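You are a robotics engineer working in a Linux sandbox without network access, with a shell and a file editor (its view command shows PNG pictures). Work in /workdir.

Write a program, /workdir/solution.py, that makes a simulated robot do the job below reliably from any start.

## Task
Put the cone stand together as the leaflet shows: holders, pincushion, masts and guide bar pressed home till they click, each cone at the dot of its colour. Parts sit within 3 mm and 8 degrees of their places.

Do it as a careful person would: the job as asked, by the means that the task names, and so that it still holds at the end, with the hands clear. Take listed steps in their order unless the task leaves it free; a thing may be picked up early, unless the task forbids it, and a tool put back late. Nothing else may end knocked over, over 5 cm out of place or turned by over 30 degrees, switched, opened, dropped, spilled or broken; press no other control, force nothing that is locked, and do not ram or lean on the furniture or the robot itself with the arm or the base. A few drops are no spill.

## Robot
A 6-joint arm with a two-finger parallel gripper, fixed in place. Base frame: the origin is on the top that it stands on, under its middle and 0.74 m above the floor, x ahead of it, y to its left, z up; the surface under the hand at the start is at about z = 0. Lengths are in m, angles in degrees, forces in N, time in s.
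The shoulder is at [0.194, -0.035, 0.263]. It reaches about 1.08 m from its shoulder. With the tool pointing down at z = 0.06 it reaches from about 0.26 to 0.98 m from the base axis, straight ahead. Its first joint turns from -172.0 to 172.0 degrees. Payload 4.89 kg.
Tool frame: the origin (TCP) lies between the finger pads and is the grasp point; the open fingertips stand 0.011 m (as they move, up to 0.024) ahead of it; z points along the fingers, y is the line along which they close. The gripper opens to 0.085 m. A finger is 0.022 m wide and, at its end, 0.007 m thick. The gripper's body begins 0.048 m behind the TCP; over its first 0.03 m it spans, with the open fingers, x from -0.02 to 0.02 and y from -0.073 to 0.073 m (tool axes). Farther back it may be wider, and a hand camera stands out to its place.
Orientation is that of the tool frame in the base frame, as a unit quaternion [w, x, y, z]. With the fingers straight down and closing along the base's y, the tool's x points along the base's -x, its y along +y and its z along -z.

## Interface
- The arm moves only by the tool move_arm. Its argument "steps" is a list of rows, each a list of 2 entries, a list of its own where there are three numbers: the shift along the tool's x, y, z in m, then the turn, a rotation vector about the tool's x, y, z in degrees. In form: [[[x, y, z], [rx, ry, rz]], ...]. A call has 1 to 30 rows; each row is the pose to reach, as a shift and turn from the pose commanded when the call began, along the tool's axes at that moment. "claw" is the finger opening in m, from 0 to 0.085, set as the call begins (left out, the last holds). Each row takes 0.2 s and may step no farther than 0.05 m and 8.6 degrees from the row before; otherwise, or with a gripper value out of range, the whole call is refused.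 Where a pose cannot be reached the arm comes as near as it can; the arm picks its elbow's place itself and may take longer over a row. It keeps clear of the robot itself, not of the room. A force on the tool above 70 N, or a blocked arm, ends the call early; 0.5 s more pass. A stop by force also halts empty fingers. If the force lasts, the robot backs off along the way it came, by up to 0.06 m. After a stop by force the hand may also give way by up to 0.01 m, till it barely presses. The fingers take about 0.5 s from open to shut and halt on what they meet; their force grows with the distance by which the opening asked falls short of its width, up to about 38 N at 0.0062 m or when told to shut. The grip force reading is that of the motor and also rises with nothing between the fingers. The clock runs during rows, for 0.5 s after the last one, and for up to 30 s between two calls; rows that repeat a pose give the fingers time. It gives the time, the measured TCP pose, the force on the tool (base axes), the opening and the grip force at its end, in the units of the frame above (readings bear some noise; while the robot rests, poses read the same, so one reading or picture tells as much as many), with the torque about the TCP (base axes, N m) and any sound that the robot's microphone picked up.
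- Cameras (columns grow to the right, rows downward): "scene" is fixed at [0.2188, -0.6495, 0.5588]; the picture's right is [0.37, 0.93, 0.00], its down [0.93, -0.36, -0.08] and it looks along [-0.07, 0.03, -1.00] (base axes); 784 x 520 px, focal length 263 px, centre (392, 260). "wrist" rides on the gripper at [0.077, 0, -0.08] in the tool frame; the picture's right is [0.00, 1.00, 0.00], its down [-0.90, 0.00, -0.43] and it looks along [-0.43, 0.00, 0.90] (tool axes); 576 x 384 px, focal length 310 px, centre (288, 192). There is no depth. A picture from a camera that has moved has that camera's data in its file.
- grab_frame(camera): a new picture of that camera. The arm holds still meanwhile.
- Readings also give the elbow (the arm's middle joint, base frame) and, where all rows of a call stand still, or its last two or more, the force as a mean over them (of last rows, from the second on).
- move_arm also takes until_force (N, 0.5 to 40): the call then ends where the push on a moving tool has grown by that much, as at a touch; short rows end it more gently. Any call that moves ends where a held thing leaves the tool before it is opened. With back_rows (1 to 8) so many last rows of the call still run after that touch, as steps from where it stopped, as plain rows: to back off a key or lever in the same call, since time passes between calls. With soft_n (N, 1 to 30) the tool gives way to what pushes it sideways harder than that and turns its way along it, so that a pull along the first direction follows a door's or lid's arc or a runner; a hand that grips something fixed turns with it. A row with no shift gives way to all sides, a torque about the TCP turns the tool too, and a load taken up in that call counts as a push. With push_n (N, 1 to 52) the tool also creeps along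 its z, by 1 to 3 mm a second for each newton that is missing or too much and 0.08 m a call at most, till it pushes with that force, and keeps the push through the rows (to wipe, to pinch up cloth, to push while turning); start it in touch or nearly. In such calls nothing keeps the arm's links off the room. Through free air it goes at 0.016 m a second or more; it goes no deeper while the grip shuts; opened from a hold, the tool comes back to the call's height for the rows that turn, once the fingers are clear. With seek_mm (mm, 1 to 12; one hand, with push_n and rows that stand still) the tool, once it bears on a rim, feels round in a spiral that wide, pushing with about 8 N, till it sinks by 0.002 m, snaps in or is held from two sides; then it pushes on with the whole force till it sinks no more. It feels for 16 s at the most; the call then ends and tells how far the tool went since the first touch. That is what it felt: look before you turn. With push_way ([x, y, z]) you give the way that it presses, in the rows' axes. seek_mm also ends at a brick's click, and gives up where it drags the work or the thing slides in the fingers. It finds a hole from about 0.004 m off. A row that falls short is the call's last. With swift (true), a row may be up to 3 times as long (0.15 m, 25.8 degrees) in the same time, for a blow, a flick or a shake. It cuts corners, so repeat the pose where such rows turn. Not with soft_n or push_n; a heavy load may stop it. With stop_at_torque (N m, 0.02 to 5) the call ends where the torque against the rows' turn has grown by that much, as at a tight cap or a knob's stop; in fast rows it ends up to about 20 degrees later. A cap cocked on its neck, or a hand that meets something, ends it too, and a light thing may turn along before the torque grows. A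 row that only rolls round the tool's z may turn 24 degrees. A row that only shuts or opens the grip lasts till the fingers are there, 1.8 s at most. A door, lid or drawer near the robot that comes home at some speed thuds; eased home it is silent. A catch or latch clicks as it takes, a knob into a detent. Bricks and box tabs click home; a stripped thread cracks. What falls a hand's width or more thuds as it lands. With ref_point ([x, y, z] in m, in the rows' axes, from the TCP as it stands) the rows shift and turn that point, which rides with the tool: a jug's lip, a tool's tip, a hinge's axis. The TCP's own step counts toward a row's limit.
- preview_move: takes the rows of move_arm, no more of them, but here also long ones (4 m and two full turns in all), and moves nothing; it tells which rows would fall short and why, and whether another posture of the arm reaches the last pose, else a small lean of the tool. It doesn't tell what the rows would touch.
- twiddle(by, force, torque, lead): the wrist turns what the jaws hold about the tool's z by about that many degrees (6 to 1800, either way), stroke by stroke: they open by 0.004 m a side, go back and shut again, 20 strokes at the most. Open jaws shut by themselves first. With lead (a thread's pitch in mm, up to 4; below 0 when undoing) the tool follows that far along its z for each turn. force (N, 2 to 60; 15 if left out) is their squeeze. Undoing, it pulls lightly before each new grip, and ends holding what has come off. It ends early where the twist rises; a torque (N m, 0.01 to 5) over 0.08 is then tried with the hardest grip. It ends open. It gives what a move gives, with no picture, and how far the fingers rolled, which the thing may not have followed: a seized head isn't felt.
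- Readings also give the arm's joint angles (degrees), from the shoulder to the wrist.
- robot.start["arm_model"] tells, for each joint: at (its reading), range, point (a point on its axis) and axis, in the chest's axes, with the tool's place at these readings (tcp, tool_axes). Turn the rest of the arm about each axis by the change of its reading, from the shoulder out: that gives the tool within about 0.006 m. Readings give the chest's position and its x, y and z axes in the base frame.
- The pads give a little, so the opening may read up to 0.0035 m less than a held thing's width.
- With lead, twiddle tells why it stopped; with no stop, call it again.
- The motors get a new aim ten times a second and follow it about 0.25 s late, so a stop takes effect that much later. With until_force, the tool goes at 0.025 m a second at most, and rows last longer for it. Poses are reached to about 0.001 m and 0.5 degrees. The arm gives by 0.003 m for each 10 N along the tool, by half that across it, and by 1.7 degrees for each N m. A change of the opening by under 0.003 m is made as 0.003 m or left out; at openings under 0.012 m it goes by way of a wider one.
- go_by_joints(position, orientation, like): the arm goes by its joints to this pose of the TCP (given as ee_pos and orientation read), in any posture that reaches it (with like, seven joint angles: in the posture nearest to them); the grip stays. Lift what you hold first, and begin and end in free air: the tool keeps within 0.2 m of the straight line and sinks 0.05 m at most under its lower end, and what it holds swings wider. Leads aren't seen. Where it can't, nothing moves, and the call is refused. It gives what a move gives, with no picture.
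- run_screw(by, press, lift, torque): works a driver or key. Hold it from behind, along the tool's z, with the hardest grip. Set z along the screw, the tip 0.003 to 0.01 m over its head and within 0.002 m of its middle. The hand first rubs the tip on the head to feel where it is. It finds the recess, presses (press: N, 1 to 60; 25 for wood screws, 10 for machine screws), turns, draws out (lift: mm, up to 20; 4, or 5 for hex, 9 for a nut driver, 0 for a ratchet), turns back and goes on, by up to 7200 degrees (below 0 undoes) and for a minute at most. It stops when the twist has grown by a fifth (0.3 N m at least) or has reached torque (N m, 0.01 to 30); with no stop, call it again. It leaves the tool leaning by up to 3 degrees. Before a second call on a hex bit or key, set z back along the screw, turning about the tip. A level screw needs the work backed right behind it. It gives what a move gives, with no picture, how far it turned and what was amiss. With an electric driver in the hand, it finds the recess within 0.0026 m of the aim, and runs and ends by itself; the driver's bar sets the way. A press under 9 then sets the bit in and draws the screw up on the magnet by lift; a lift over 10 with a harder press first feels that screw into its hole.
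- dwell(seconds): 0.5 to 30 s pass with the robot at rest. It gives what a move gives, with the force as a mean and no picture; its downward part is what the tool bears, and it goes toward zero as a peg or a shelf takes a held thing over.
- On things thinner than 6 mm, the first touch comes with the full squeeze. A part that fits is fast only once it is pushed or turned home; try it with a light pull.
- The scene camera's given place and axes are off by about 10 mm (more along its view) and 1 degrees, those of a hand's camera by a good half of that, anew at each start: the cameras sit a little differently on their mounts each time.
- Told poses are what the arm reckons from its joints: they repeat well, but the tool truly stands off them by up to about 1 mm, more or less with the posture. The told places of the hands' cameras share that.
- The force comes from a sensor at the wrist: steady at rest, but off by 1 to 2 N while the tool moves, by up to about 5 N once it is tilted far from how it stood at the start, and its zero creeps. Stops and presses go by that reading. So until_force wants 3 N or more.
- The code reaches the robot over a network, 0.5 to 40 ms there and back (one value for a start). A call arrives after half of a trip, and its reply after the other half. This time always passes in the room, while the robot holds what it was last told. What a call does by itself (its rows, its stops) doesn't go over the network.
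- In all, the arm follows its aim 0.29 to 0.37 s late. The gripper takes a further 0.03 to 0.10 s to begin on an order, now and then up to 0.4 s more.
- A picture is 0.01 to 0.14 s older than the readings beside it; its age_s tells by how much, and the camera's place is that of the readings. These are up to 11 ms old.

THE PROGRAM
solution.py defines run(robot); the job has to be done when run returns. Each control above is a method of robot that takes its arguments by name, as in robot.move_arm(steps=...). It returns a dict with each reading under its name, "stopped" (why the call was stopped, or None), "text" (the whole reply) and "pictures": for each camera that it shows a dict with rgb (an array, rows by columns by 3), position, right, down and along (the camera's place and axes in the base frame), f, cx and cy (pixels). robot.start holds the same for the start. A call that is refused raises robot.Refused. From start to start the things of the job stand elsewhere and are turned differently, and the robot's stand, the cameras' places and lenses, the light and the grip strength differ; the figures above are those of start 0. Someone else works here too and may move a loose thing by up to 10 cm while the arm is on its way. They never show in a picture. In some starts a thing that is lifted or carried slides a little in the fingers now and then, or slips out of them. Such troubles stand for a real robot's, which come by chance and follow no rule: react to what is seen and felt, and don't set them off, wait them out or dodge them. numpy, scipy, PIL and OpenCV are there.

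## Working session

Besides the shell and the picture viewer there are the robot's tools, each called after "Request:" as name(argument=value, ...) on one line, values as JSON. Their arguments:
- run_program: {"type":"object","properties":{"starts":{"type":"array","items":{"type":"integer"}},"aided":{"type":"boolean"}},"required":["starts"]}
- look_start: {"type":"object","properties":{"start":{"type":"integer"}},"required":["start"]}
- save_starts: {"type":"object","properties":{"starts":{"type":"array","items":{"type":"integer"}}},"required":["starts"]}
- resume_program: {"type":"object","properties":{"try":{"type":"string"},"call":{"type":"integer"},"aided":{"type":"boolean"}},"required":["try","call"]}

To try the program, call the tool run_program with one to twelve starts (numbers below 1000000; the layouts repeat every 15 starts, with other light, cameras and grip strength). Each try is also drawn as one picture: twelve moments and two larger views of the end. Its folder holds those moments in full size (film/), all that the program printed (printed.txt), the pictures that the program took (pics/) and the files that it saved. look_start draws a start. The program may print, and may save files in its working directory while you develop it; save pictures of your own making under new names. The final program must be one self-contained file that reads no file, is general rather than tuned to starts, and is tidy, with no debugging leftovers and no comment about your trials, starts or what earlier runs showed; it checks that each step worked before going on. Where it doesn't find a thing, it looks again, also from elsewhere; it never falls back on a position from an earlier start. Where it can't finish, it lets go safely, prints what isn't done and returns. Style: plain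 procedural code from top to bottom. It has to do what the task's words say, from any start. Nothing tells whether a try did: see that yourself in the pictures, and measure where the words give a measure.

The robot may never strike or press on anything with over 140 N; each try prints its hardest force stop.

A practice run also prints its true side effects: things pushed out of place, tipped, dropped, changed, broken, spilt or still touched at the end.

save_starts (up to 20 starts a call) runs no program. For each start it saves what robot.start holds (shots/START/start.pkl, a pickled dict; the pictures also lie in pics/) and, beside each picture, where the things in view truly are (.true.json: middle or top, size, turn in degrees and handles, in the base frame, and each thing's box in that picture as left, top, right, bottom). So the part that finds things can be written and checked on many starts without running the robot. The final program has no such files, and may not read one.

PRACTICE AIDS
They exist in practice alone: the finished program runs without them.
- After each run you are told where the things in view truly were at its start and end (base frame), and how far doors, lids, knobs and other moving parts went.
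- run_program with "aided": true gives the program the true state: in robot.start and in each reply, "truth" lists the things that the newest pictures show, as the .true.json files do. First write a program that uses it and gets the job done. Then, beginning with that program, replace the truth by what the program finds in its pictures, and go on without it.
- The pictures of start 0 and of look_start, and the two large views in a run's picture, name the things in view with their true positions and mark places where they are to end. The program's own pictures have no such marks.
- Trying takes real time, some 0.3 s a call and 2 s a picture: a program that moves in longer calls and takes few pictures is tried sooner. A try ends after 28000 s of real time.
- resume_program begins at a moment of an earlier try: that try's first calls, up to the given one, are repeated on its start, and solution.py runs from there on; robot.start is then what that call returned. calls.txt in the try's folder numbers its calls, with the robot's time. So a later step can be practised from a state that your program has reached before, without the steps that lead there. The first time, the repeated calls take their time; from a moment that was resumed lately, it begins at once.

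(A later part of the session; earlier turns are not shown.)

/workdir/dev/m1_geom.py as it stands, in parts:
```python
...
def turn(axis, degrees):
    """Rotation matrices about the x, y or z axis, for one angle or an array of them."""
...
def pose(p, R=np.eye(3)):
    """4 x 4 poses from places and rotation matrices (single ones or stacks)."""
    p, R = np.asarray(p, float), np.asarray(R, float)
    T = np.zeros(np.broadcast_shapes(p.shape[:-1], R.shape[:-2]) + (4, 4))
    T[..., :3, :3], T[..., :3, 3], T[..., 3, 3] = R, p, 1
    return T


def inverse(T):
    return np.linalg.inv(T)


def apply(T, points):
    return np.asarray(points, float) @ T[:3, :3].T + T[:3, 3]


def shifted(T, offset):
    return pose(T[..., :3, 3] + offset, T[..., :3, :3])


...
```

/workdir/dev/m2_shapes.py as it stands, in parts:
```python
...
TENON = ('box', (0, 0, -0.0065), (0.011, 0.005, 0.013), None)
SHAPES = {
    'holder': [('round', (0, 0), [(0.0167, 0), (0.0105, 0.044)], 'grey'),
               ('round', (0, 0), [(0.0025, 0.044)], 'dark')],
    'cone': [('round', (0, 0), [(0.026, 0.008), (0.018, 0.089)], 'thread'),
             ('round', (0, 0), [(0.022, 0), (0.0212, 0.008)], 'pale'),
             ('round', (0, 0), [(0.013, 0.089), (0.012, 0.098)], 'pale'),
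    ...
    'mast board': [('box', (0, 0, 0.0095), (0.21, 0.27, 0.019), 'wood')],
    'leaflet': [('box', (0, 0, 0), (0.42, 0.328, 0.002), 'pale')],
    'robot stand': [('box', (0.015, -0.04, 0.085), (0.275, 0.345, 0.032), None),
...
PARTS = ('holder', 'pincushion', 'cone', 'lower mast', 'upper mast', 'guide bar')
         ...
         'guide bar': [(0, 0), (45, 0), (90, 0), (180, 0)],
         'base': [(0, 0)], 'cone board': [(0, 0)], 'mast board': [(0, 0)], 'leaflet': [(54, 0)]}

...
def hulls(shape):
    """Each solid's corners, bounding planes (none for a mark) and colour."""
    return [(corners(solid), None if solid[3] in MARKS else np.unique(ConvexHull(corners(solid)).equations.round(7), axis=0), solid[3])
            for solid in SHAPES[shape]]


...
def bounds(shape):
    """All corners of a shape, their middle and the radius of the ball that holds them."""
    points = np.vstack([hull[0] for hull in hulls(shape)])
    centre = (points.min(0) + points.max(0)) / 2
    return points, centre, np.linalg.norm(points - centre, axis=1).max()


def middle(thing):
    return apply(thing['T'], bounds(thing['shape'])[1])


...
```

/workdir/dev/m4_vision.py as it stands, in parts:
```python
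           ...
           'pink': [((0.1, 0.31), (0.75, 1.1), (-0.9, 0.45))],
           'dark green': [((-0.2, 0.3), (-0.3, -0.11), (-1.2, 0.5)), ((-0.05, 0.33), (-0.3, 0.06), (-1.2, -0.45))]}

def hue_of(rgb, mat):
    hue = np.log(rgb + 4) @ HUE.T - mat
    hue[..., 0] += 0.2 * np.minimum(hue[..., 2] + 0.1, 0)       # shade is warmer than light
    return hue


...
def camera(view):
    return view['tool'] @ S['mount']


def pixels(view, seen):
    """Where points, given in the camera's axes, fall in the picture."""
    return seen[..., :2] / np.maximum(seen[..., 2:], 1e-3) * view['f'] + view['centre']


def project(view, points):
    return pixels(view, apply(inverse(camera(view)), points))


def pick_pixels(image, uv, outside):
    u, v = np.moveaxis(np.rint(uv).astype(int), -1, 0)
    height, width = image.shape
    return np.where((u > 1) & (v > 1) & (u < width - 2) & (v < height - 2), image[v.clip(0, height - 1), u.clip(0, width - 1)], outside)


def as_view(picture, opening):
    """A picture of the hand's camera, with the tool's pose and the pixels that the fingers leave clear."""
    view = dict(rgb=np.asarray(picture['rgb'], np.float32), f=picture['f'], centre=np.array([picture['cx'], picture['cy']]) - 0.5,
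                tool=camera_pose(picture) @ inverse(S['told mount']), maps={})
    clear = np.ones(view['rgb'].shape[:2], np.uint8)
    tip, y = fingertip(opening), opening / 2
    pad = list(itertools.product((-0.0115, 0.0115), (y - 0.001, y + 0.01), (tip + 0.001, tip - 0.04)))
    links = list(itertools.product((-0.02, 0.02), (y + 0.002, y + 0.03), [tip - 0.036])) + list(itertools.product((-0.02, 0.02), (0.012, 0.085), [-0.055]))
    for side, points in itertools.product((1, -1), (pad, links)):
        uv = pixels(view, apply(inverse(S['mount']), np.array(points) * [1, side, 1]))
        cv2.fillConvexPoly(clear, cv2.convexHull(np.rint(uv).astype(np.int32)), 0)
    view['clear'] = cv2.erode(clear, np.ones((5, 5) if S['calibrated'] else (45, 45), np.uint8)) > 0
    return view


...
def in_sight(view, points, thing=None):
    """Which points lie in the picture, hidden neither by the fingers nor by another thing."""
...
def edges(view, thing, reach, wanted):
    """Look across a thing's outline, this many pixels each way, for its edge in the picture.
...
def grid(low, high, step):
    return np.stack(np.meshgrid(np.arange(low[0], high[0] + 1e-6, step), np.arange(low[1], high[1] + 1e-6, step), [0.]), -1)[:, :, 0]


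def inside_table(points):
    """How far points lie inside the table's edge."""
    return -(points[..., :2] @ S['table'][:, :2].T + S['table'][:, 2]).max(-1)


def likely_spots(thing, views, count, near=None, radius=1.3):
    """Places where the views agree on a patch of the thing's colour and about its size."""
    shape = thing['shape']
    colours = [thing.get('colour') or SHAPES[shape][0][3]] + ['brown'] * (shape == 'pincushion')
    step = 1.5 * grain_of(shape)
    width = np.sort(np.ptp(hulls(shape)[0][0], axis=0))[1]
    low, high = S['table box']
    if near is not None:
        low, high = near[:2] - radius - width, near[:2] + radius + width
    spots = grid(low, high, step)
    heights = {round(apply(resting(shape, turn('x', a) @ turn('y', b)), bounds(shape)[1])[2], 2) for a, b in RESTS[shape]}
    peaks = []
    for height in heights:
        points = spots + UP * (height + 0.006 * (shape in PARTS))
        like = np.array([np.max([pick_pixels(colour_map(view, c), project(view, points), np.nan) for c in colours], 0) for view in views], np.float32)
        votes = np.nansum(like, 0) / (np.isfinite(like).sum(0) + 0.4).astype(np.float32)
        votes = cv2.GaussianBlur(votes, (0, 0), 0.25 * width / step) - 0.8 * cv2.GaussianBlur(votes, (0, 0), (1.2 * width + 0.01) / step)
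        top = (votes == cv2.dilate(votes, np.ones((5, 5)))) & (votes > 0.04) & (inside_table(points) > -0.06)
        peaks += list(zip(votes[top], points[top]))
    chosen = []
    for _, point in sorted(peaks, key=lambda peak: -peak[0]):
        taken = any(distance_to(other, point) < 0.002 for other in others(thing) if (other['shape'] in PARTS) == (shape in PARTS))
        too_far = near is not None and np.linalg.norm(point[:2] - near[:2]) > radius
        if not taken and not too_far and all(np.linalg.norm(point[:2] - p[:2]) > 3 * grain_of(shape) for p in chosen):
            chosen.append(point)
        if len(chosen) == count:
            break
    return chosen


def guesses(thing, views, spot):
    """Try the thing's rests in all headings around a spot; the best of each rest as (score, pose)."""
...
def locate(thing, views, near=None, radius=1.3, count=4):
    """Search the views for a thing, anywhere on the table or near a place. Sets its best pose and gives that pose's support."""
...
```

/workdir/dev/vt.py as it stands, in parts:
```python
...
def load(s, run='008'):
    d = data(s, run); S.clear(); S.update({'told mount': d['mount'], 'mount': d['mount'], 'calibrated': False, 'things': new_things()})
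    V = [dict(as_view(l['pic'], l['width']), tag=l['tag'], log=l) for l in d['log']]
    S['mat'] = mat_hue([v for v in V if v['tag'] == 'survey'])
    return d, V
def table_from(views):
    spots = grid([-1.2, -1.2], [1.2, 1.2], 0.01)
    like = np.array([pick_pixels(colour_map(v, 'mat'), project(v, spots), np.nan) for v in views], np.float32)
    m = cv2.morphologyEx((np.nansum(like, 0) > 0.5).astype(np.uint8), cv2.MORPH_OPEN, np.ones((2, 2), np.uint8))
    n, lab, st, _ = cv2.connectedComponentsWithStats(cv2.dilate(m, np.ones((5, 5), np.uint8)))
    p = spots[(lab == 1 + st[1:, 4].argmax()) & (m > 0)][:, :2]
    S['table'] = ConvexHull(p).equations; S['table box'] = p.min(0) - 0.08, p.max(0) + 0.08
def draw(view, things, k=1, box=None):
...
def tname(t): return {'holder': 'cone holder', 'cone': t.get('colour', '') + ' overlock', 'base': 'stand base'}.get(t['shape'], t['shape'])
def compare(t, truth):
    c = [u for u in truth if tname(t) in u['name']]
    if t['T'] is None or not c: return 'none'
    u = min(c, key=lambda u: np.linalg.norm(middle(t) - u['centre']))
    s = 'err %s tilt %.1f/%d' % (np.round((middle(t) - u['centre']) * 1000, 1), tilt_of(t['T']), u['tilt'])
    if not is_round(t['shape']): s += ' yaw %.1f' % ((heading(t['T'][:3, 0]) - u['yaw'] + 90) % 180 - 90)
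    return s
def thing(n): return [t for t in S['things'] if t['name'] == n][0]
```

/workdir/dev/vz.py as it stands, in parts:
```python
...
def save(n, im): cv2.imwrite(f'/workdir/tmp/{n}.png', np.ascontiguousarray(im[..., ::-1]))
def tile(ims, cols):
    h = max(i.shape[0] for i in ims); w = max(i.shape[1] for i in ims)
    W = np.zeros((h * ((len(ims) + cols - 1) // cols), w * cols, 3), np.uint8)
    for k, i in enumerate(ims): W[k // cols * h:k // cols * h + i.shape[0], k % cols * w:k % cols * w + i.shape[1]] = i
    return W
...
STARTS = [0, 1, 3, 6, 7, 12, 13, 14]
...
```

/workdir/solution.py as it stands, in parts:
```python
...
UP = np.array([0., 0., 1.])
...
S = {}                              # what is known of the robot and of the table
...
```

View /workdir/tmp/a.png

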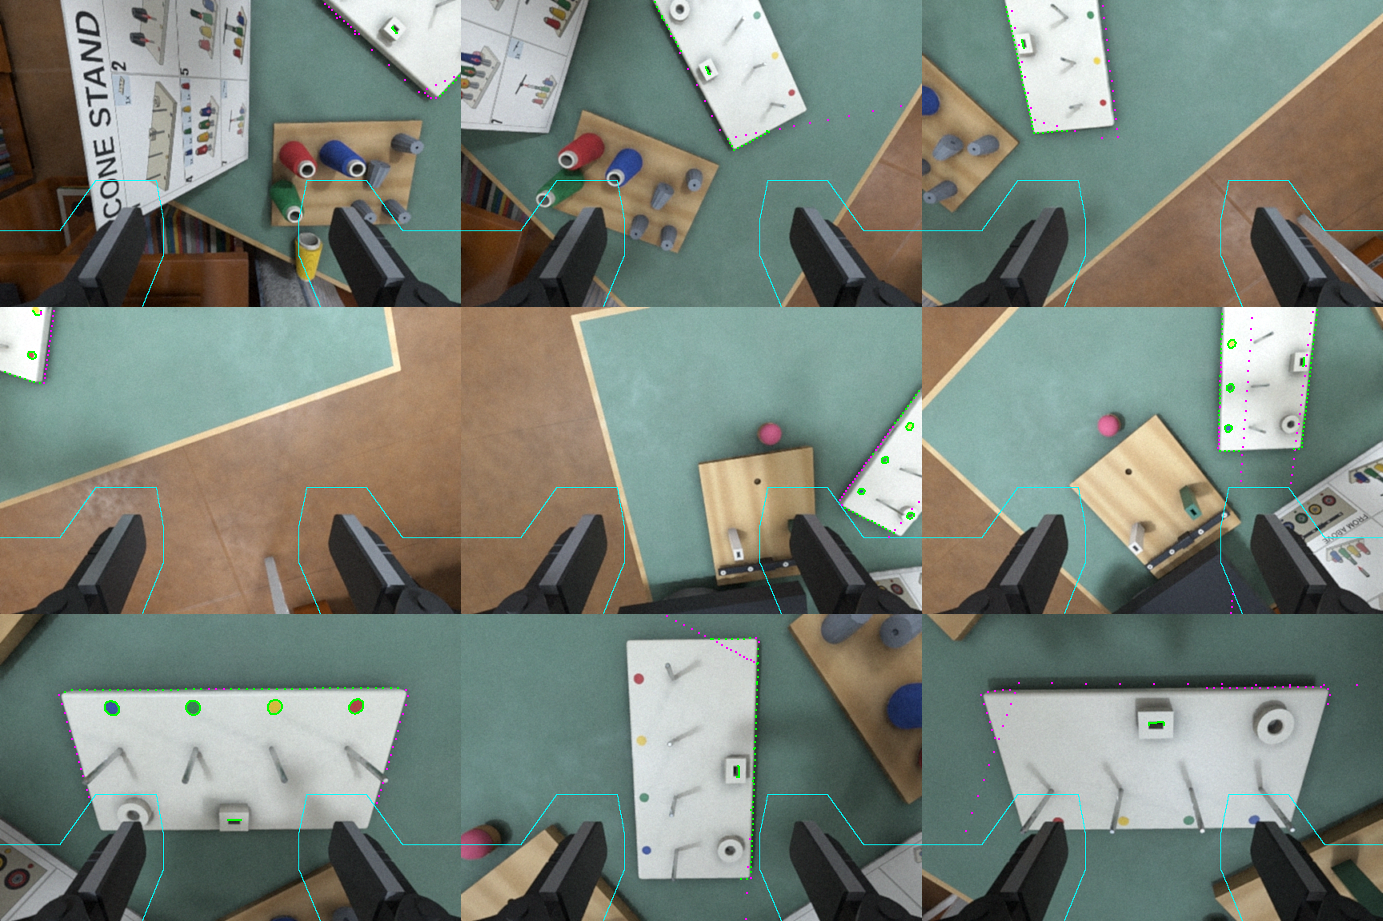

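```bash
cd /workdir/dev; python3 - <<'EOF'
s=open('m4_vision.py').read()
a=s.index("    pad = list("); b=s.index("        uv = pixels(view, apply(inverse(S['mount']), np.array(points)")
s=s[:a]+'''    pad = list(itertools.product((-0.011, 0.011), (y - 0.0005, y + 0.008), (tip, tip - 0.038)))
    finger = list(itertools.product((-0.008, 0.008), (y + 0.005, y + 0.015), [tip - 0.014])) + list(itertools.product((-0.014, 0.014), (y + 0.003, y + 0.024), [tip - 0.036]))
    links = list(itertools.product((-0.018, 0.018), (y + 0.003, y + 0.02), [tip - 0.04])) + list(itertools.product((-0.018, 0.018), (0.008, 0.072), [-0.062]))
    for side, points in itertools.product((1, -1), (pad, finger, links)):
'''+s[b:]
s=s.replace("(45, 45)","(25, 25)")
open('m4_vision.py','w').write(s)
EOF
cat > t2.py <<'EOF'
from vt import *
cal = pickle.load(open('/workdir/tmp/cal.pkl', 'rb'))
for s in STARTS:
    d, V = load(s); S['mount'] = cal[s][0]
    t = [t for t in d['truth'] if 'leaflet' in t['name']][0]; T = pose(t['centre'], turn('z', t['yaw']) @ turn('x', 54))
    P = apply(T, grid([-0.2, -0.155], [0.2, 0.155], 0.01).reshape(-1, 3)); H = []
    for v in V[:14]:
        uv = project(v, P); ok = pick_pixels(v['clear'], uv, False); u = uv[ok].astype(int)
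        H.append(hue_of(v['rgb'][u[:, 1], u[:, 0]], S['mat']))
    H = np.vstack(H); print(s, len(H), *[np.round(np.percentile(H[:, k], [10, 25, 50, 75, 90]), 2) for k in range(3)])
d, V = load(0); S['mount'] = cal[0][0]; S['calibrated'] = True; ims = []
for k, w in (('007', 0.0324), ('019', 0.0447), ('045', 0.0375), ('066', 0.0447), ('081', 0.018), ('000', 0.085)):
    p = json.load(open(f'/workdir/runs/010_start0/pics/{k}_wrist.json')); p['rgb'] = cv2.imread(f'/workdir/runs/010_start0/pics/{k}_wrist.png')[..., ::-1]
    v = as_view(p, w); v['rgb'] = 255 * (v['rgb'] / 255) ** 0.6; ims.append(draw(v, [], 1)[130:])
save('a', tile(ims, 2))
EOF
python3 t2.py
```

```text
0 3267 [0.02 0.03 0.04 0.05 0.12] [0.19 0.21 0.22 0.23 0.24] [-0.35  0.07  0.28  0.44  0.51]
1 3692 [0.04 0.06 0.07 0.09 0.16] [0.19 0.21 0.22 0.23 0.23] [-0.31  0.25  0.52  0.63  0.73]
3 2710 [0.05 0.06 0.07 0.09 0.15] [0.18 0.2  0.21 0.22 0.23] [-0.23  0.11  0.31  0.44  0.47]
6 2557 [0.02 0.03 0.04 0.06 0.13] [0.19 0.2  0.22 0.23 0.24] [-0.23  0.16  0.37  0.53  0.58]
7 2867 [0.03 0.04 0.05 0.07 0.14] [0.19 0.2  0.21 0.22 0.23] [-0.27  0.17  0.36  0.48  0.53]
12 3344 [0.04 0.07 0.09 0.1  0.15] [0.18 0.2  0.22 0.23 0.23] [-0.47  0.09  0.27  0.48  0.52]
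13 2505 [-0.    0.03  0.04  0.05  0.12] [0.18 0.19 0.2  0.21 0.22] [-0.36  0.1   0.32  0.41  0.51]
14 2803 [0.03 0.04 0.05 0.07 0.14] [0.19 0.21 0.21 0.22 0.23] [-0.5   0.09  0.32  0.51  0.57]
```

View /workdir/tmp/a.png

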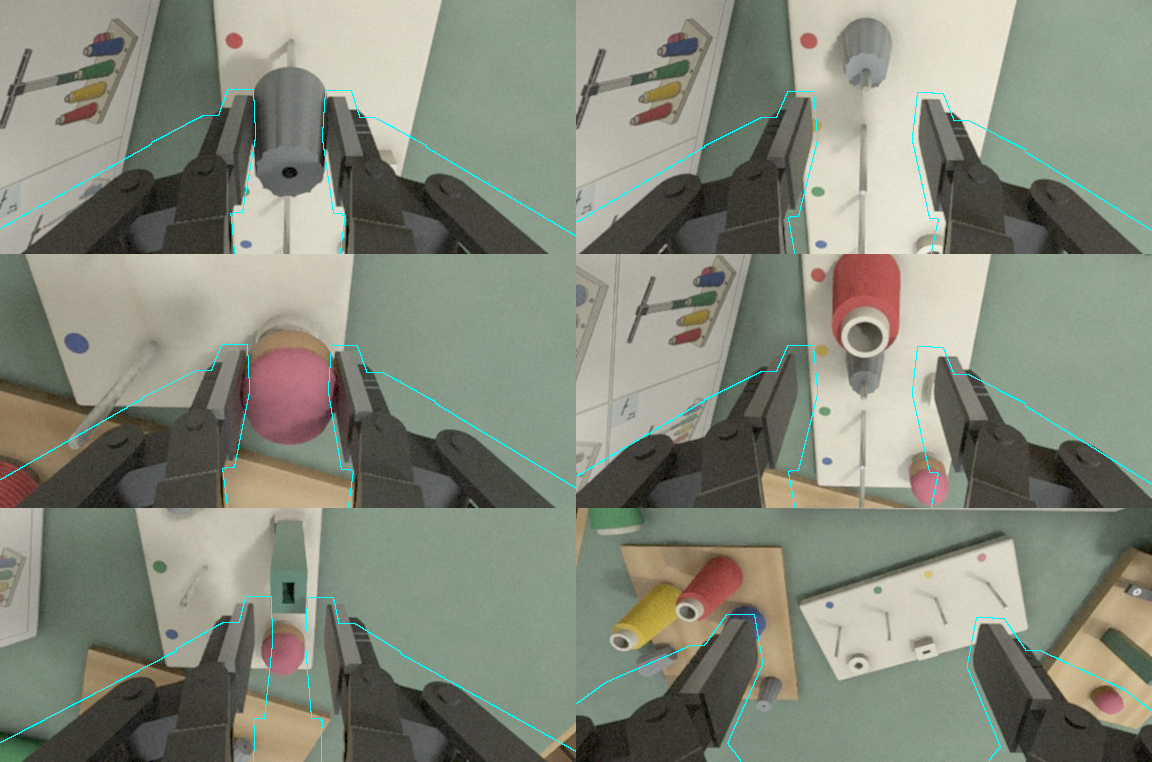

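```bash
cd /workdir/dev; cat > t2.py <<'EOF'
from vt import *
cal = pickle.load(open('/workdir/tmp/cal.pkl', 'rb')); ims = []
for s, ks in ((3, (0, 1, 6)), (13, (0, 6, 7)), (1, (2, 3, 4))):
    d, V = load(s); S['mount'] = cal[s][0]
    t = [t for t in d['truth'] if 'leaflet' in t['name']][0]; T = pose(t['centre'], turn('z', t['yaw']) @ turn('x', 54))
    L = thing('leaflet'); L['T'] = T; table_from(V[:8])
    print(s, t['centre'], np.round(likely_spots(L, V[:8], 4), 2).tolist(), [round(g[0], 2) for g in guesses(L, V[:8], T[:3, 3])])
    ims += [draw(V[k], [L], 0.8) for k in ks]
save('a', tile(ims, 3))
EOF
python3 t2.py
```

```text
3 [-0.016, -0.514, 0.133] [[0.33, -0.46, 0.13]] [np.float64(0.17), np.float64(0.11)]
13 [-0.019, -0.492, 0.133] [[-0.05, -0.48, 0.13], [0.34, -0.43, 0.13]] [np.float64(0.18), np.float64(0.1)]
1 [0.407, 0.555, 0.133] [[0.39, 0.56, 0.13], [0.47, 0.27, 0.13]] [np.float64(0.25), np.float64(0.12)]
```

View /workdir/tmp/a.png

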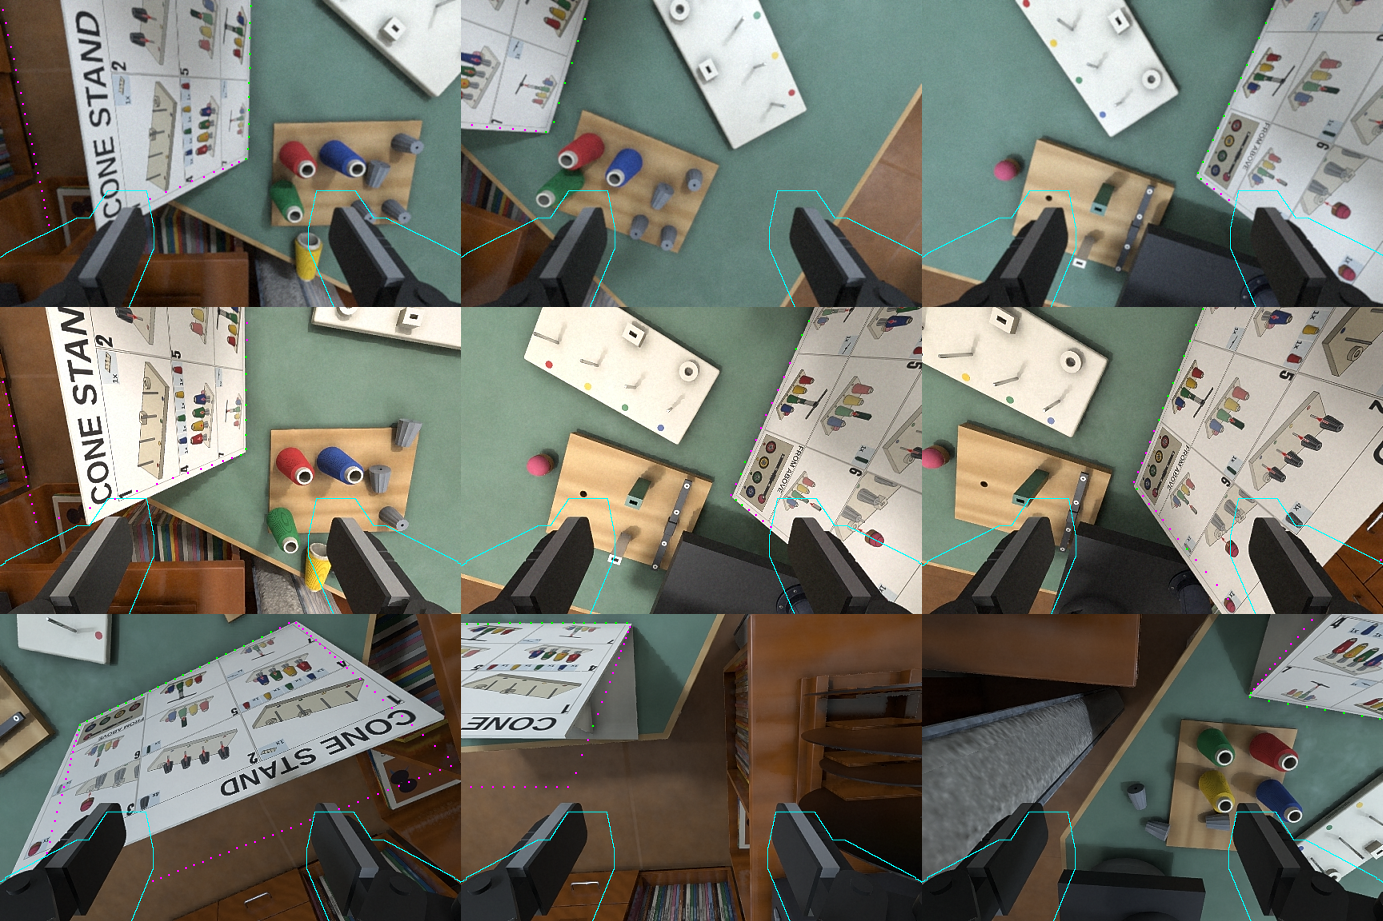

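```bash
cd /workdir/dev; sed -i "s/(0.42, 0.328, 0.002)/(0.42, 0.297, 0.002)/; s/'leaflet': \[(54, 0)\]/'leaflet': [(63, 0)]/" m2_shapes.py
python3 - <<'EOF'
s=open('m4_vision.py').read()
s=s.replace("""    low, high = S['table box']
    if near is not None:
        low, high = near[:2] - radius - width, near[:2] + radius + width
    spots = grid(low, high, step)
""","""    margin = 0.05 + width / 2
    low, high = (S['table box'] if near is None else near[:2] + [[-radius], [radius]]) + [[-margin], [margin]]
    spots = grid(low, high, step)
""").replace("(inside_table(points) > -0.06)","(inside_table(points) > -margin)")
open('m4_vision.py','w').write(s)
s=open('vt.py').read()
s=s.replace("S['table box'] = p.min(0) - 0.08, p.max(0) + 0.08","S['table box'] = np.array([p.min(0), p.max(0)])")
open('vt.py','w').write(s)
EOF
python3 t1.py | grep -v flips | grep leaf
cat > t3.py <<'EOF'
from vt import *
import sys
cal = pickle.load(open('/workdir/tmp/cal.pkl', 'rb')); res = {}
for s in [int(a) for a in sys.argv[1:]] or STARTS:
    d, V = load(s); S['mount'] = cal[s][0]; S['calibrated'] = True
    V = [dict(as_view(l['pic'], l['width']), tag=l['tag'], log=l) for l in d['log']]
    sv = [v for v in V if v['tag'] in ('survey', 'base')]; table_from(sv[:8])
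    thing('base')['T'], thing('leaflet')['T'] = cal[s][1:]
    for t in S['things'][3:]:
        t0 = time.time(); q = locate(t, sv if t['shape'] in PARTS else sv[:8])
        print(s, '%-11s' % t['name'], '%.2f' % q, compare(t, d['truth']), '%.1f s' % (time.time() - t0))
    res[s] = [t['T'] for t in S['things']]
if len(res) > 3: pickle.dump(res, open('/workdir/tmp/found.pkl', 'wb'))
save('a', tile([draw(v, S['things'], 1.15) for v in [sv[k] for k in (0, 1, 5, 6)]], 2))
EOF
python3 t3.py
```

```text
0 leaflet 0.23 err [25.6  2.1 -0.2] tilt 63.0/0 yaw 1.0 1.5 s
1 leaflet 0.26 err [ -8.6 -34.3  -0.2] tilt 63.0/0 yaw -0.9 1.7 s
3 leaflet 0.22 err [25.2 -2.1 -0.2] tilt 63.0/0 yaw 0.5 1.7 s
6 leaflet 0.20 err [26.1 -3.  -0.2] tilt 63.0/0 yaw -2.4 2.2 s
7 leaflet 0.20 err [27.5 -1.5 -0.2] tilt 63.0/0 yaw 0.5 2.3 s
12 leaflet 0.20 err [31.3  7.8 -0.2] tilt 63.0/0 yaw -0.1 2.3 s
13 leaflet 0.21 err [26.5  1.3 -0.2] tilt 63.0/0 yaw 0.1 1.7 s
14 leaflet 0.22 err [29.5 -1.2 -0.2] tilt 63.0/0 yaw -0.7 2.4 s
0 mast board  0.51 err [-0.2  0.9 -0.5] tilt 0.0/0 yaw -0.5 0.5 s
0 cone board  0.36 err [ 0.3 -1.1 -0.5] tilt 0.0/0 yaw -0.0 0.4 s
0 red cone    0.77 err [ 0.2 -0.1 -0.3] tilt 0.0/0 0.5 s
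0 yellow cone 0.51 err [ 2.9 -3.6 -8.9] tilt 0.0/0 0.5 s
0 green cone  0.66 err [ 1.4 -0.  -0. ] tilt 94.8/96 0.7 s
0 blue cone   0.69 err [ 0.3 -0.4 -1.3] tilt 0.0/0 0.8 s
0 pincushion  0.53 err [0.6 0.3 0.5] tilt 0.0/0 1.6 s
0 guide bar   0.60 err [0.1 1.3 4. ] tilt 0.0/0 yaw -0.5 5.2 s
0 lower mast  0.60 err [ 1.2 -0.5  0.9] tilt 0.0/0 yaw 1.0 1.0 s
0 upper mast  0.67 err [1.4 0.2 0.7] tilt 0.0/0 yaw -1.0 1.2 s
0 holder      0.76 err [-0.2  0.1  0.9] tilt 0.0/0 0.6 s
0 holder      0.70 err [ 0.1 -0.3  0.3] tilt 0.0/0 0.4 s
0 holder      0.62 err [ 0.3 -0.4 -0.8] tilt 97.3/99 0.3 s
0 holder      0.46 err [ 0.3 -1.8 -2.4] tilt 98.4/98 0.3 s
1 mast board  0.44 err [-593.9  -18.3   -0.5] tilt 0.0/0 yaw -5.0 0.5 s
1 cone board  0.39 err [594.1  20.2  -0.5] tilt 0.0/0 yaw 5.3 0.4 s
1 red cone    0.71 err [-0.1  0.  -0.3] tilt 0.0/0 0.8 s
1 yellow cone 0.77 err [-0.5  0.8  0.8] tilt 0.0/0 0.2 s
1 green cone  0.78 err [-0.3  0.4 -0.6] tilt 0.0/0 0.4 s
1 blue cone   0.73 err [-0.6  0.5 -1.2] tilt 0.0/0 0.9 s
1 pincushion  0.62 err [-1.3  0.5 -0.6] tilt 0.0/0 1.7 s
1 guide bar   0.12 err [-476.1 -192.4    1.6] tilt 178.5/0 yaw 87.7 5.7 s
1 lower mast  0.67 err [0.  0.3 0.2] tilt 0.0/0 yaw 0.2 1.0 s
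1 upper mast  0.63 err [-0.9  0.2  1.2] tilt 0.0/0 yaw 3.5 1.0 s
1 holder      0.71 err [-0.6  0.1 -0.9] tilt 97.6/99 0.7 s
1 holder      0.60 err [-0.1  2.   3.4] tilt 99.8/110 0.5 s
1 holder      0.44 err [ 2.8 -5.4 -1.3] tilt 98.3/99 0.4 s
1 holder      0.28 err [500.  200.3   9.9] tilt 97.9/98 0.4 s
3 mast board  0.48 err [ 0.3  0.7 -0.5] tilt 0.0/0 yaw 0.1 0.6 s
3 cone board  0.34 err [ 0.8 -0.8 -0.5] tilt 0.0/0 yaw -0.1 0.4 s
3 red cone    0.75 err [0.6 0.2 0.1] tilt 0.0/0 0.9 s
3 yellow cone 0.65 err [0.4 1.9 0.6] tilt 95.5/96 0.4 s
3 green cone  0.67 err [ 0.4  0.1 -0.2] tilt 0.0/0 0.8 s
3 blue cone   0.69 err [ 0.1 -0.2 -1.2] tilt 0.0/0 0.9 s
3 pincushion  0.57 err [ 0.6  0.4 -0. ] tilt 0.0/0 2.0 s
3 guide bar   0.18 err [ 151.2 -573.8    2.5] tilt 179.0/0 yaw -83.5 5.8 s
3 lower mast  0.65 err [0.5 0.4 1. ] tilt 0.0/0 yaw -1.9 0.9 s
3 upper mast  0.73 err [0.5 0.4 0.8] tilt 0.0/0 yaw -0.7 1.3 s
3 holder      0.80 err [0.6 0.7 0.9] tilt 0.0/0 0.7 s
3 holder      0.77 err [0.5 0.4 0.6] tilt 0.0/0 0.5 s
3 holder      0.63 err [-0.1 -0.3 -0.4] tilt 0.0/0 0.4 s
3 holder      0.24 err [-289.1  242.1   -8.5] tilt 179.6/0 0.5 s
6 mast board  0.53 err [-0.4 -0.3 -0.5] tilt 0.0/0 yaw 0.1 0.6 s
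6 cone board  0.37 err [-0.  -1.  -0.5] tilt 0.0/0 yaw -0.0 0.4 s
6 red cone    0.74 err [-0.2 -0.5 -1.3] tilt 0.0/0 0.8 s
6 yellow cone 0.71 err [-0.1 -0.3 -1.4] tilt 0.0/0 0.4 s
6 green cone  0.72 err [ 0.5  0.5 -0.2] tilt 94.8/96 0.8 s
6 blue cone   0.81 err [-0.1 -0.4 -0.3] tilt 0.0/0 0.6 s
6 pincushion  0.67 err [-0.3 -0.2  0.4] tilt 117.0/117 1.7 s
6 guide bar   0.63 err [-0.9 -0.3  4. ] tilt 0.0/0 yaw -0.1 4.9 s
6 lower mast  0.66 err [ 0.6 -0.2  0.2] tilt 0.0/0 yaw -1.3 1.1 s
6 upper mast  0.76 err [ 0.4 -0.2 -0.7] tilt 0.0/0 yaw -1.1 1.4 s
6 holder      0.77 err [-0.  -0.2 -0.2] tilt 0.0/0 0.7 s
6 holder      0.61 err [-0.3 -0.  -0.5] tilt 98.1/99 0.4 s
6 holder      0.62 err [-0.1 -0.7 -0.7] tilt 0.0/0 0.3 s
6 holder      0.57 err [ 1.2 -1.6 -2.3] tilt 99.9/99 0.2 s
7 mast board  0.48 err [-0.6  0.5 -0.5] tilt 0.0/0 yaw -0.6 0.6 s
7 cone board  0.34 err [-0.3 -0.6 -0.5] tilt 0.0/0 yaw -0.1 0.4 s
7 red cone    0.73 err [-0.6 -0.  -2.7] tilt 0.0/0 0.9 s
7 yellow cone 0.75 err [-0.4  0.5 -1.3] tilt 0.0/0 0.6 s
7 green cone  0.71 err [-0.3 -0.6 -1.7] tilt 0.0/0 0.4 s
7 blue cone   0.76 err [-0.2  0.  -1.3] tilt 0.0/0 0.7 s
7 pincushion  0.61 err [-0.1 -0.6 -1. ] tilt 37.1/37 1.8 s
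7 guide bar   0.13 err [ 175.6 -557.4    1.2] tilt 178.0/0 yaw 37.6 6.6 s
7 lower mast  0.72 err [ 0.6  0.9 -2.3] tilt 0.0/0 yaw 1.8 1.1 s
7 upper mast  0.22 err [  10.4 -497.5  -21. ] tilt 90.4/0 yaw 15.2 1.5 s
7 holder      0.62 err [ 0.1  0.3 -1.4] tilt 97.1/99 0.6 s
7 holder      0.50 err [0.8 2.2 3.4] tilt 96.2/84 0.3 s
7 holder      0.27 err [-341.8 -188.7   -9.3] tilt 97.9/0 0.2 s
7 holder      0.26 err [-232.2  -65.8   14.6] tilt 98.7/84 0.2 s
12 mast board  0.44 err [-2.   0.6 -0.5] tilt 0.0/0 yaw 0.4 0.5 s
12 cone board  0.30 err [-0.2 -1.4 -0.5] tilt 0.0/0 yaw 0.1 0.4 s
12 red cone    0.72 err [-0.3 -0.2 -0.3] tilt 0.0/0 0.9 s
12 yellow cone 0.74 err [-0.2 -0.2 -0.2] tilt 0.0/0 0.7 s
12 green cone  0.76 err [-0.3 -0.3 -0.1] tilt 0.0/0 0.6 s
12 blue cone   0.73 err [-0.5 -0.6 -0.8] tilt 0.0/0 0.9 s
12 pincushion  0.66 err [-1.2 -0.4 -0.7] tilt 0.0/0 1.9 s
12 guide bar   0.59 err [-0.7 -0.4  4.9] tilt 0.0/0 yaw 0.5 5.6 s
12 lower mast  0.74 err [-0.4  0.2  0.3] tilt 0.0/0 yaw -1.2 1.1 s
12 upper mast  0.82 err [-0.7  0.1 -0.3] tilt 0.0/0 yaw 0.1 1.2 s
12 holder      0.81 err [-0.3  0.2  0.4] tilt 0.0/0 0.7 s
12 holder      0.72 err [-0.6 -0.3 -1.1] tilt 99.4/99 0.5 s
12 holder      0.67 err [-0.2  0.6 -0.3] tilt 98.2/99 0.4 s
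12 holder      0.61 err [ 0.4 -3.3 -1. ] tilt 99.4/99 0.3 s
13 mast board  0.49 err [-0.7 -0.  -0.5] tilt 0.0/0 yaw -0.1 0.5 s
13 cone board  0.32 err [-0.5 -0.6 -0.5] tilt 0.0/0 yaw 0.1 0.4 s
13 red cone    0.75 err [-0.4 -0.5 -2.5] tilt 0.0/0 0.7 s
13 yellow cone 0.64 err [-1.7  4.2  0.2] tilt 96.4/96 0.5 s
13 green cone  0.76 err [-0.4 -1.5 -3.1] tilt 0.0/0 0.6 s
13 blue cone   0.75 err [-0.1 -0.4 -2.5] tilt 0.0/0 0.8 s
13 pincushion  0.60 err [-0.5  0.4 -0.6] tilt 0.0/0 1.9 s
13 guide bar   0.68 err [ 0.5 -0.   4.2] tilt 0.0/0 yaw -0.1 6.4 s
13 lower mast  0.70 err [-0.3  0.1 -0.2] tilt 0.0/0 yaw -1.0 1.2 s
13 upper mast  0.75 err [-0.   0.  -0.8] tilt 0.0/0 yaw -0.3 1.4 s
13 holder      0.73 err [-0.2 -0.3 -0.7] tilt 97.8/99 0.8 s
13 holder      0.70 err [-0.2 -0.2 -0.4] tilt 0.0/0 0.5 s
13 holder      0.67 err [-0.1  0.2 -0.9] tilt 96.4/98 0.5 s
13 holder      0.48 err [2.4 6.2 6.2] tilt 99.4/99 0.3 s
14 mast board  0.51 err [ 1.9 -1.5 -0.6] tilt 0.0/0 yaw -0.1 0.6 s
14 cone board  0.35 err [ 1.  -2.9 -0.5] tilt 0.0/0 yaw 0.0 0.4 s
14 red cone    0.77 err [ 0.8 -1.8 -0.5] tilt 0.0/0 1.0 s
14 yellow cone 0.71 err [ 1.  -1.7 -0.1] tilt 0.0/0 0.7 s
14 green cone  0.61 err [3.  2.1 6.6] tilt 99.1/96 0.7 s
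14 blue cone   0.73 err [ 1.3 -2.5 -0.8] tilt 96.1/96 0.8 s
14 pincushion  0.47 err [ 1.3 -1.2 -1.9] tilt 155.9/156 1.8 s
14 guide bar   0.68 err [ 2.4 -1.3  2.4] tilt 0.0/0 yaw -0.2 6.2 s
14 lower mast  0.73 err [ 1.4 -1.6 -0.8] tilt 0.0/0 yaw -0.7 1.2 s
14 upper mast  0.79 err [ 1.7 -1.2 -2. ] tilt 0.0/0 yaw -0.6 1.2 s
14 holder      0.77 err [ 1.1 -1.5  1.3] tilt 0.0/0 0.7 s
14 holder      0.70 err [ 1.2 -2.  -0.2] tilt 98.2/99 0.5 s
14 holder      0.59 err [ 2.1 -1.9 -0.2] tilt 97.8/99 0.3 s
14 holder      0.58 err [ 1.3 -0.5  0.9] tilt 98.5/99 0.3 s
```

```bash
cd /workdir/dev; cat >> vt.py <<'EOF'
def ready(s):
    cal = pickle.load(open('/workdir/tmp/cal.pkl', 'rb')); found = pickle.load(open('/workdir/tmp/found.pkl', 'rb'))
    d, V = load(s); S['mount'] = cal[s][0]; S['calibrated'] = True
    V = [dict(as_view(l['pic'], l['width']), tag=l['tag'], log=l) for l in d['log']]; table_from(V[:8])
    for t, T in zip(S['things'], found[s]): t['T'] = T
    return d, V
def ortho_of(view, T, xr, yr, res):
    X, Y = np.meshgrid(np.arange(*xr, res), np.arange(yr[1], yr[0], -res))
    uv = project(view, apply(T, np.dstack([X, Y, 0 * X]))).astype(np.float32)
    return np.clip(cv2.remap(view['rgb'], uv, None, cv2.INTER_CUBIC), 0, 255)
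EOF
cat > t2.py <<'EOF'
from vt import *
ims = []
for s in (6, 13, 0):
    d, V = ready(s); b = thing('guide bar'); tr = [t for t in d['truth'] if 'bar' in t['name']][0]
    b['T'][2, 3] = 0.019
    c = sorted([v for v in V if in_sight(v, apply(b['T'], [[0, 0, 0.02], [0.03, 0, 0.02], [-0.03, 0, 0.02]]), b).all()], key=lambda v: np.linalg.norm(camera(v)[:3, 3] - middle(b)))
    for v in c[:2]:
        print(s, v['tag'], np.round(apply(inverse(b['T']), camera(v)[:3, 3]), 3))
        im = ortho_of(v, shifted(b['T'], UP * 0.018), (-0.11, 0.11), (-0.02, 0.02), 0.0002); im = (255 * (im / 255) ** 0.6).astype(np.uint8)
        im[::50, ::5] = (255, 0, 0); im[::5, ::50] = (255, 0, 0); ims.append(im)
save('a', tile(ims[:5], 1))
EOF
python3 t2.py; ls ../runs/006_start1/pics | wc -l
```

```text
6 white upper mast [-0.027 -0.066  0.209]
6 thread guide bar [-0.091  0.051  0.222]
13 white upper mast [-0.024 -0.051  0.209]
13 thread guide bar [-0.092 -0.051  0.221]
0 white upper mast [-0.028 -0.1    0.223]
0 green lower mast [-0.149 -0.059  0.23 ]
46
```

View /workdir/tmp/a.png

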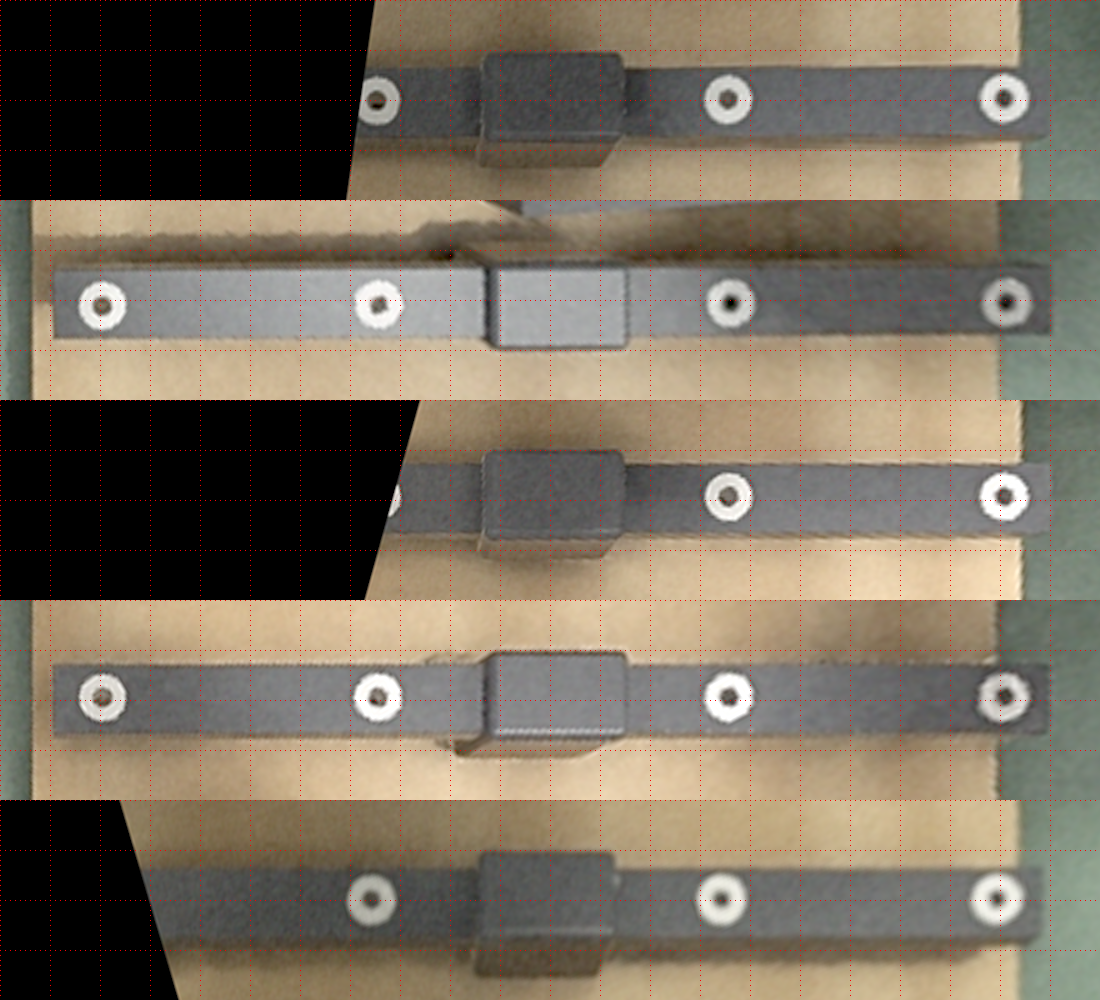

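```bash
cd /workdir/dev; cat > t4.py <<'EOF'
from vt import *
import sys, copy
MAKE = {
 'holder': (lambda p: [('round', (0, 0), [(p[0], 0), (p[1], 0.044)], 'grey'), ('round', (0, 0), [(p[2], 0.044)], 'dark')], [0.0167, 0.0105, 0.0025]),
 'cone': (lambda p: [('round', (0, 0), [(p[0], p[1]), (p[2], p[3])], 'thread'), ('round', (0, 0), [(p[4], 0), (p[4] - 0.0008, p[1])], 'pale'), ('round', (0, 0), [(p[5] + 0.001, p[3]), (p[5], 0.098)], 'pale'), ('round', (0, 0), [(p[6], 0.098)], 'dark')], [0.026, 0.008, 0.018, 0.089, 0.022, 0.012, 0.0085]),
 'pincushion': (lambda p: [('round', (0, 0), [(p[0], p[5]), (p[1], 0.016), (p[2], 0.021), (p[3], 0.026), (p[4], 0.0297), (0.002, 0.031)], 'pink'), ('round', (0, 0), [(p[7], 0), (p[7], p[5])], 'brown'), ('round', (0, 0), [(p[6] - 0.001, -0.01), (p[6], -0.008), (p[6], 0)], 'brown')], [0.017, 0.018, 0.017, 0.0135, 0.008, 0.012, 0.006, 0.019]),
 'lower mast': (lambda p: [('box', (0, 0, p[4] / 2), (p[0], p[1], p[4]), 'dark green'), TENON, ('box', (0, 0, p[4]), (p[2], p[3], 0), 'dark')], [0.024, 0.018, 0.012, 0.0063, 0.085]),
 'upper mast': (lambda p: [('box', (0, 0, p[4] / 2), (p[0], p[1], p[4]), 'pale'), TENON, ('box', (0, 0, p[4]), (p[2], p[3], 0), 'dark')], [0.021, 0.015, 0.012, 0.0063, 0.07]),
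 'guide bar': (lambda p: [('box', (0, 0, 0.011), (p[0], p[1], 0.022), 'black'), TENON, ('box', (0, 0, p[3] - p[4] / 2), (0.2, p[2], p[4]), 'black')] + [('round', (x, 0), [(p[5], p[8])], 'bright') for x in (-p[6], -p[7], p[7], p[6])], [0.028, 0.018, 0.014, 0.018, 0.006, 0.0048, 0.09, 0.035, 0.0185]),
}
shape = sys.argv[1]; make, p = MAKE[shape]; p = np.array(p)
def use(p): SHAPES[shape] = make(p); hulls.cache_clear(); bounds.cache_clear()
use(p); cases = []
for s in STARTS:
    d, V = ready(s)
    for t in S['things']:
        if t['shape'] != shape or t['T'] is None: continue
        u = min([u for u in d['truth'] if tname(t) in u['name']], key=lambda u: np.linalg.norm(middle(t) - u['centre']))
        if np.linalg.norm(middle(t) - u['centre']) > 0.006: continue
        c = [v for v in V if np.linalg.norm(camera(v)[:3, 3] - middle(t)) < 0.27 and in_sight(v, middle(t)[None], t)[0]][:3]
        if len(c) < 2: continue
        if shape in ('guide bar', 'lower mast', 'upper mast'): t['T'][2, 3] = 0.019
        cases.append((dict(S), t, c, u))
cases = cases[::max(1, len(cases) // 10)]
def merit(p):
    use(p); tot = 0
    for st, t, c, u in cases:
        S.update(st); t = dict(t); S['things'] = [o for o in st['things'] if o['T'] is not None and np.linalg.norm(middle(o) - middle(t)) > 0.005]
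        up = u['tilt'] == 0
        fit(t, c, (3, 2), [3, 3, 0.01 if shape in ('guide bar', 'lower mast', 'upper mast') else 3] + ([0.01, 0.01] if up else [3, 3]) + [3])
        sure, off = np.concatenate([edges(v, t, 3, ('solids', 'marks'))[3:] for v in c], 1)
        tot += (sure * np.exp(-(off / 0.8) ** 2)).sum() / len(sure)
    return tot / len(cases)
best = merit(p); print(shape, len(cases), round(best, 3))
for step in (0.0006, 0.0003):
    for k in range(len(p)):
        for sg in (1, -1):
            moved = False
            for _ in range(4):
                q = p.copy(); q[k] += sg * step; m = merit(q)
                if m <= best + 0.0005: break
                p, best, moved = q, m, True
            if moved: break
print(shape, round(best, 3), np.round(p * 1000, 1))
EOF
(for s in holder cone pincushion; do python3 t4.py $s; done) & (for s in "lower mast" "upper mast" "guide bar"; do python3 t4.py "$s"; done); wait
```

```text
holder 13 0.408
holder 0.498 [17.3 11.7  2.5]
lower mast 8 0.599
lower mast 0.603 [23.7 18.  12.3  6.3 85. ]
upper mast 6 0.691
upper mast 0.723 [21.  15.3 12.   6.  69.7]
guide bar 4 0.62
guide bar 0.686 [26.2 16.8 14.  17.4  5.4  4.5 90.  35.  18.5]
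cone 13 0.511
cone 0.711 [26.   6.8 17.4 88.4 21.7 11.4  8.8]
pincushion 8 0.515
pincushion 0.658 [17.6 18.6 17.3 14.7  8.  12.   5.7 19. ]
```

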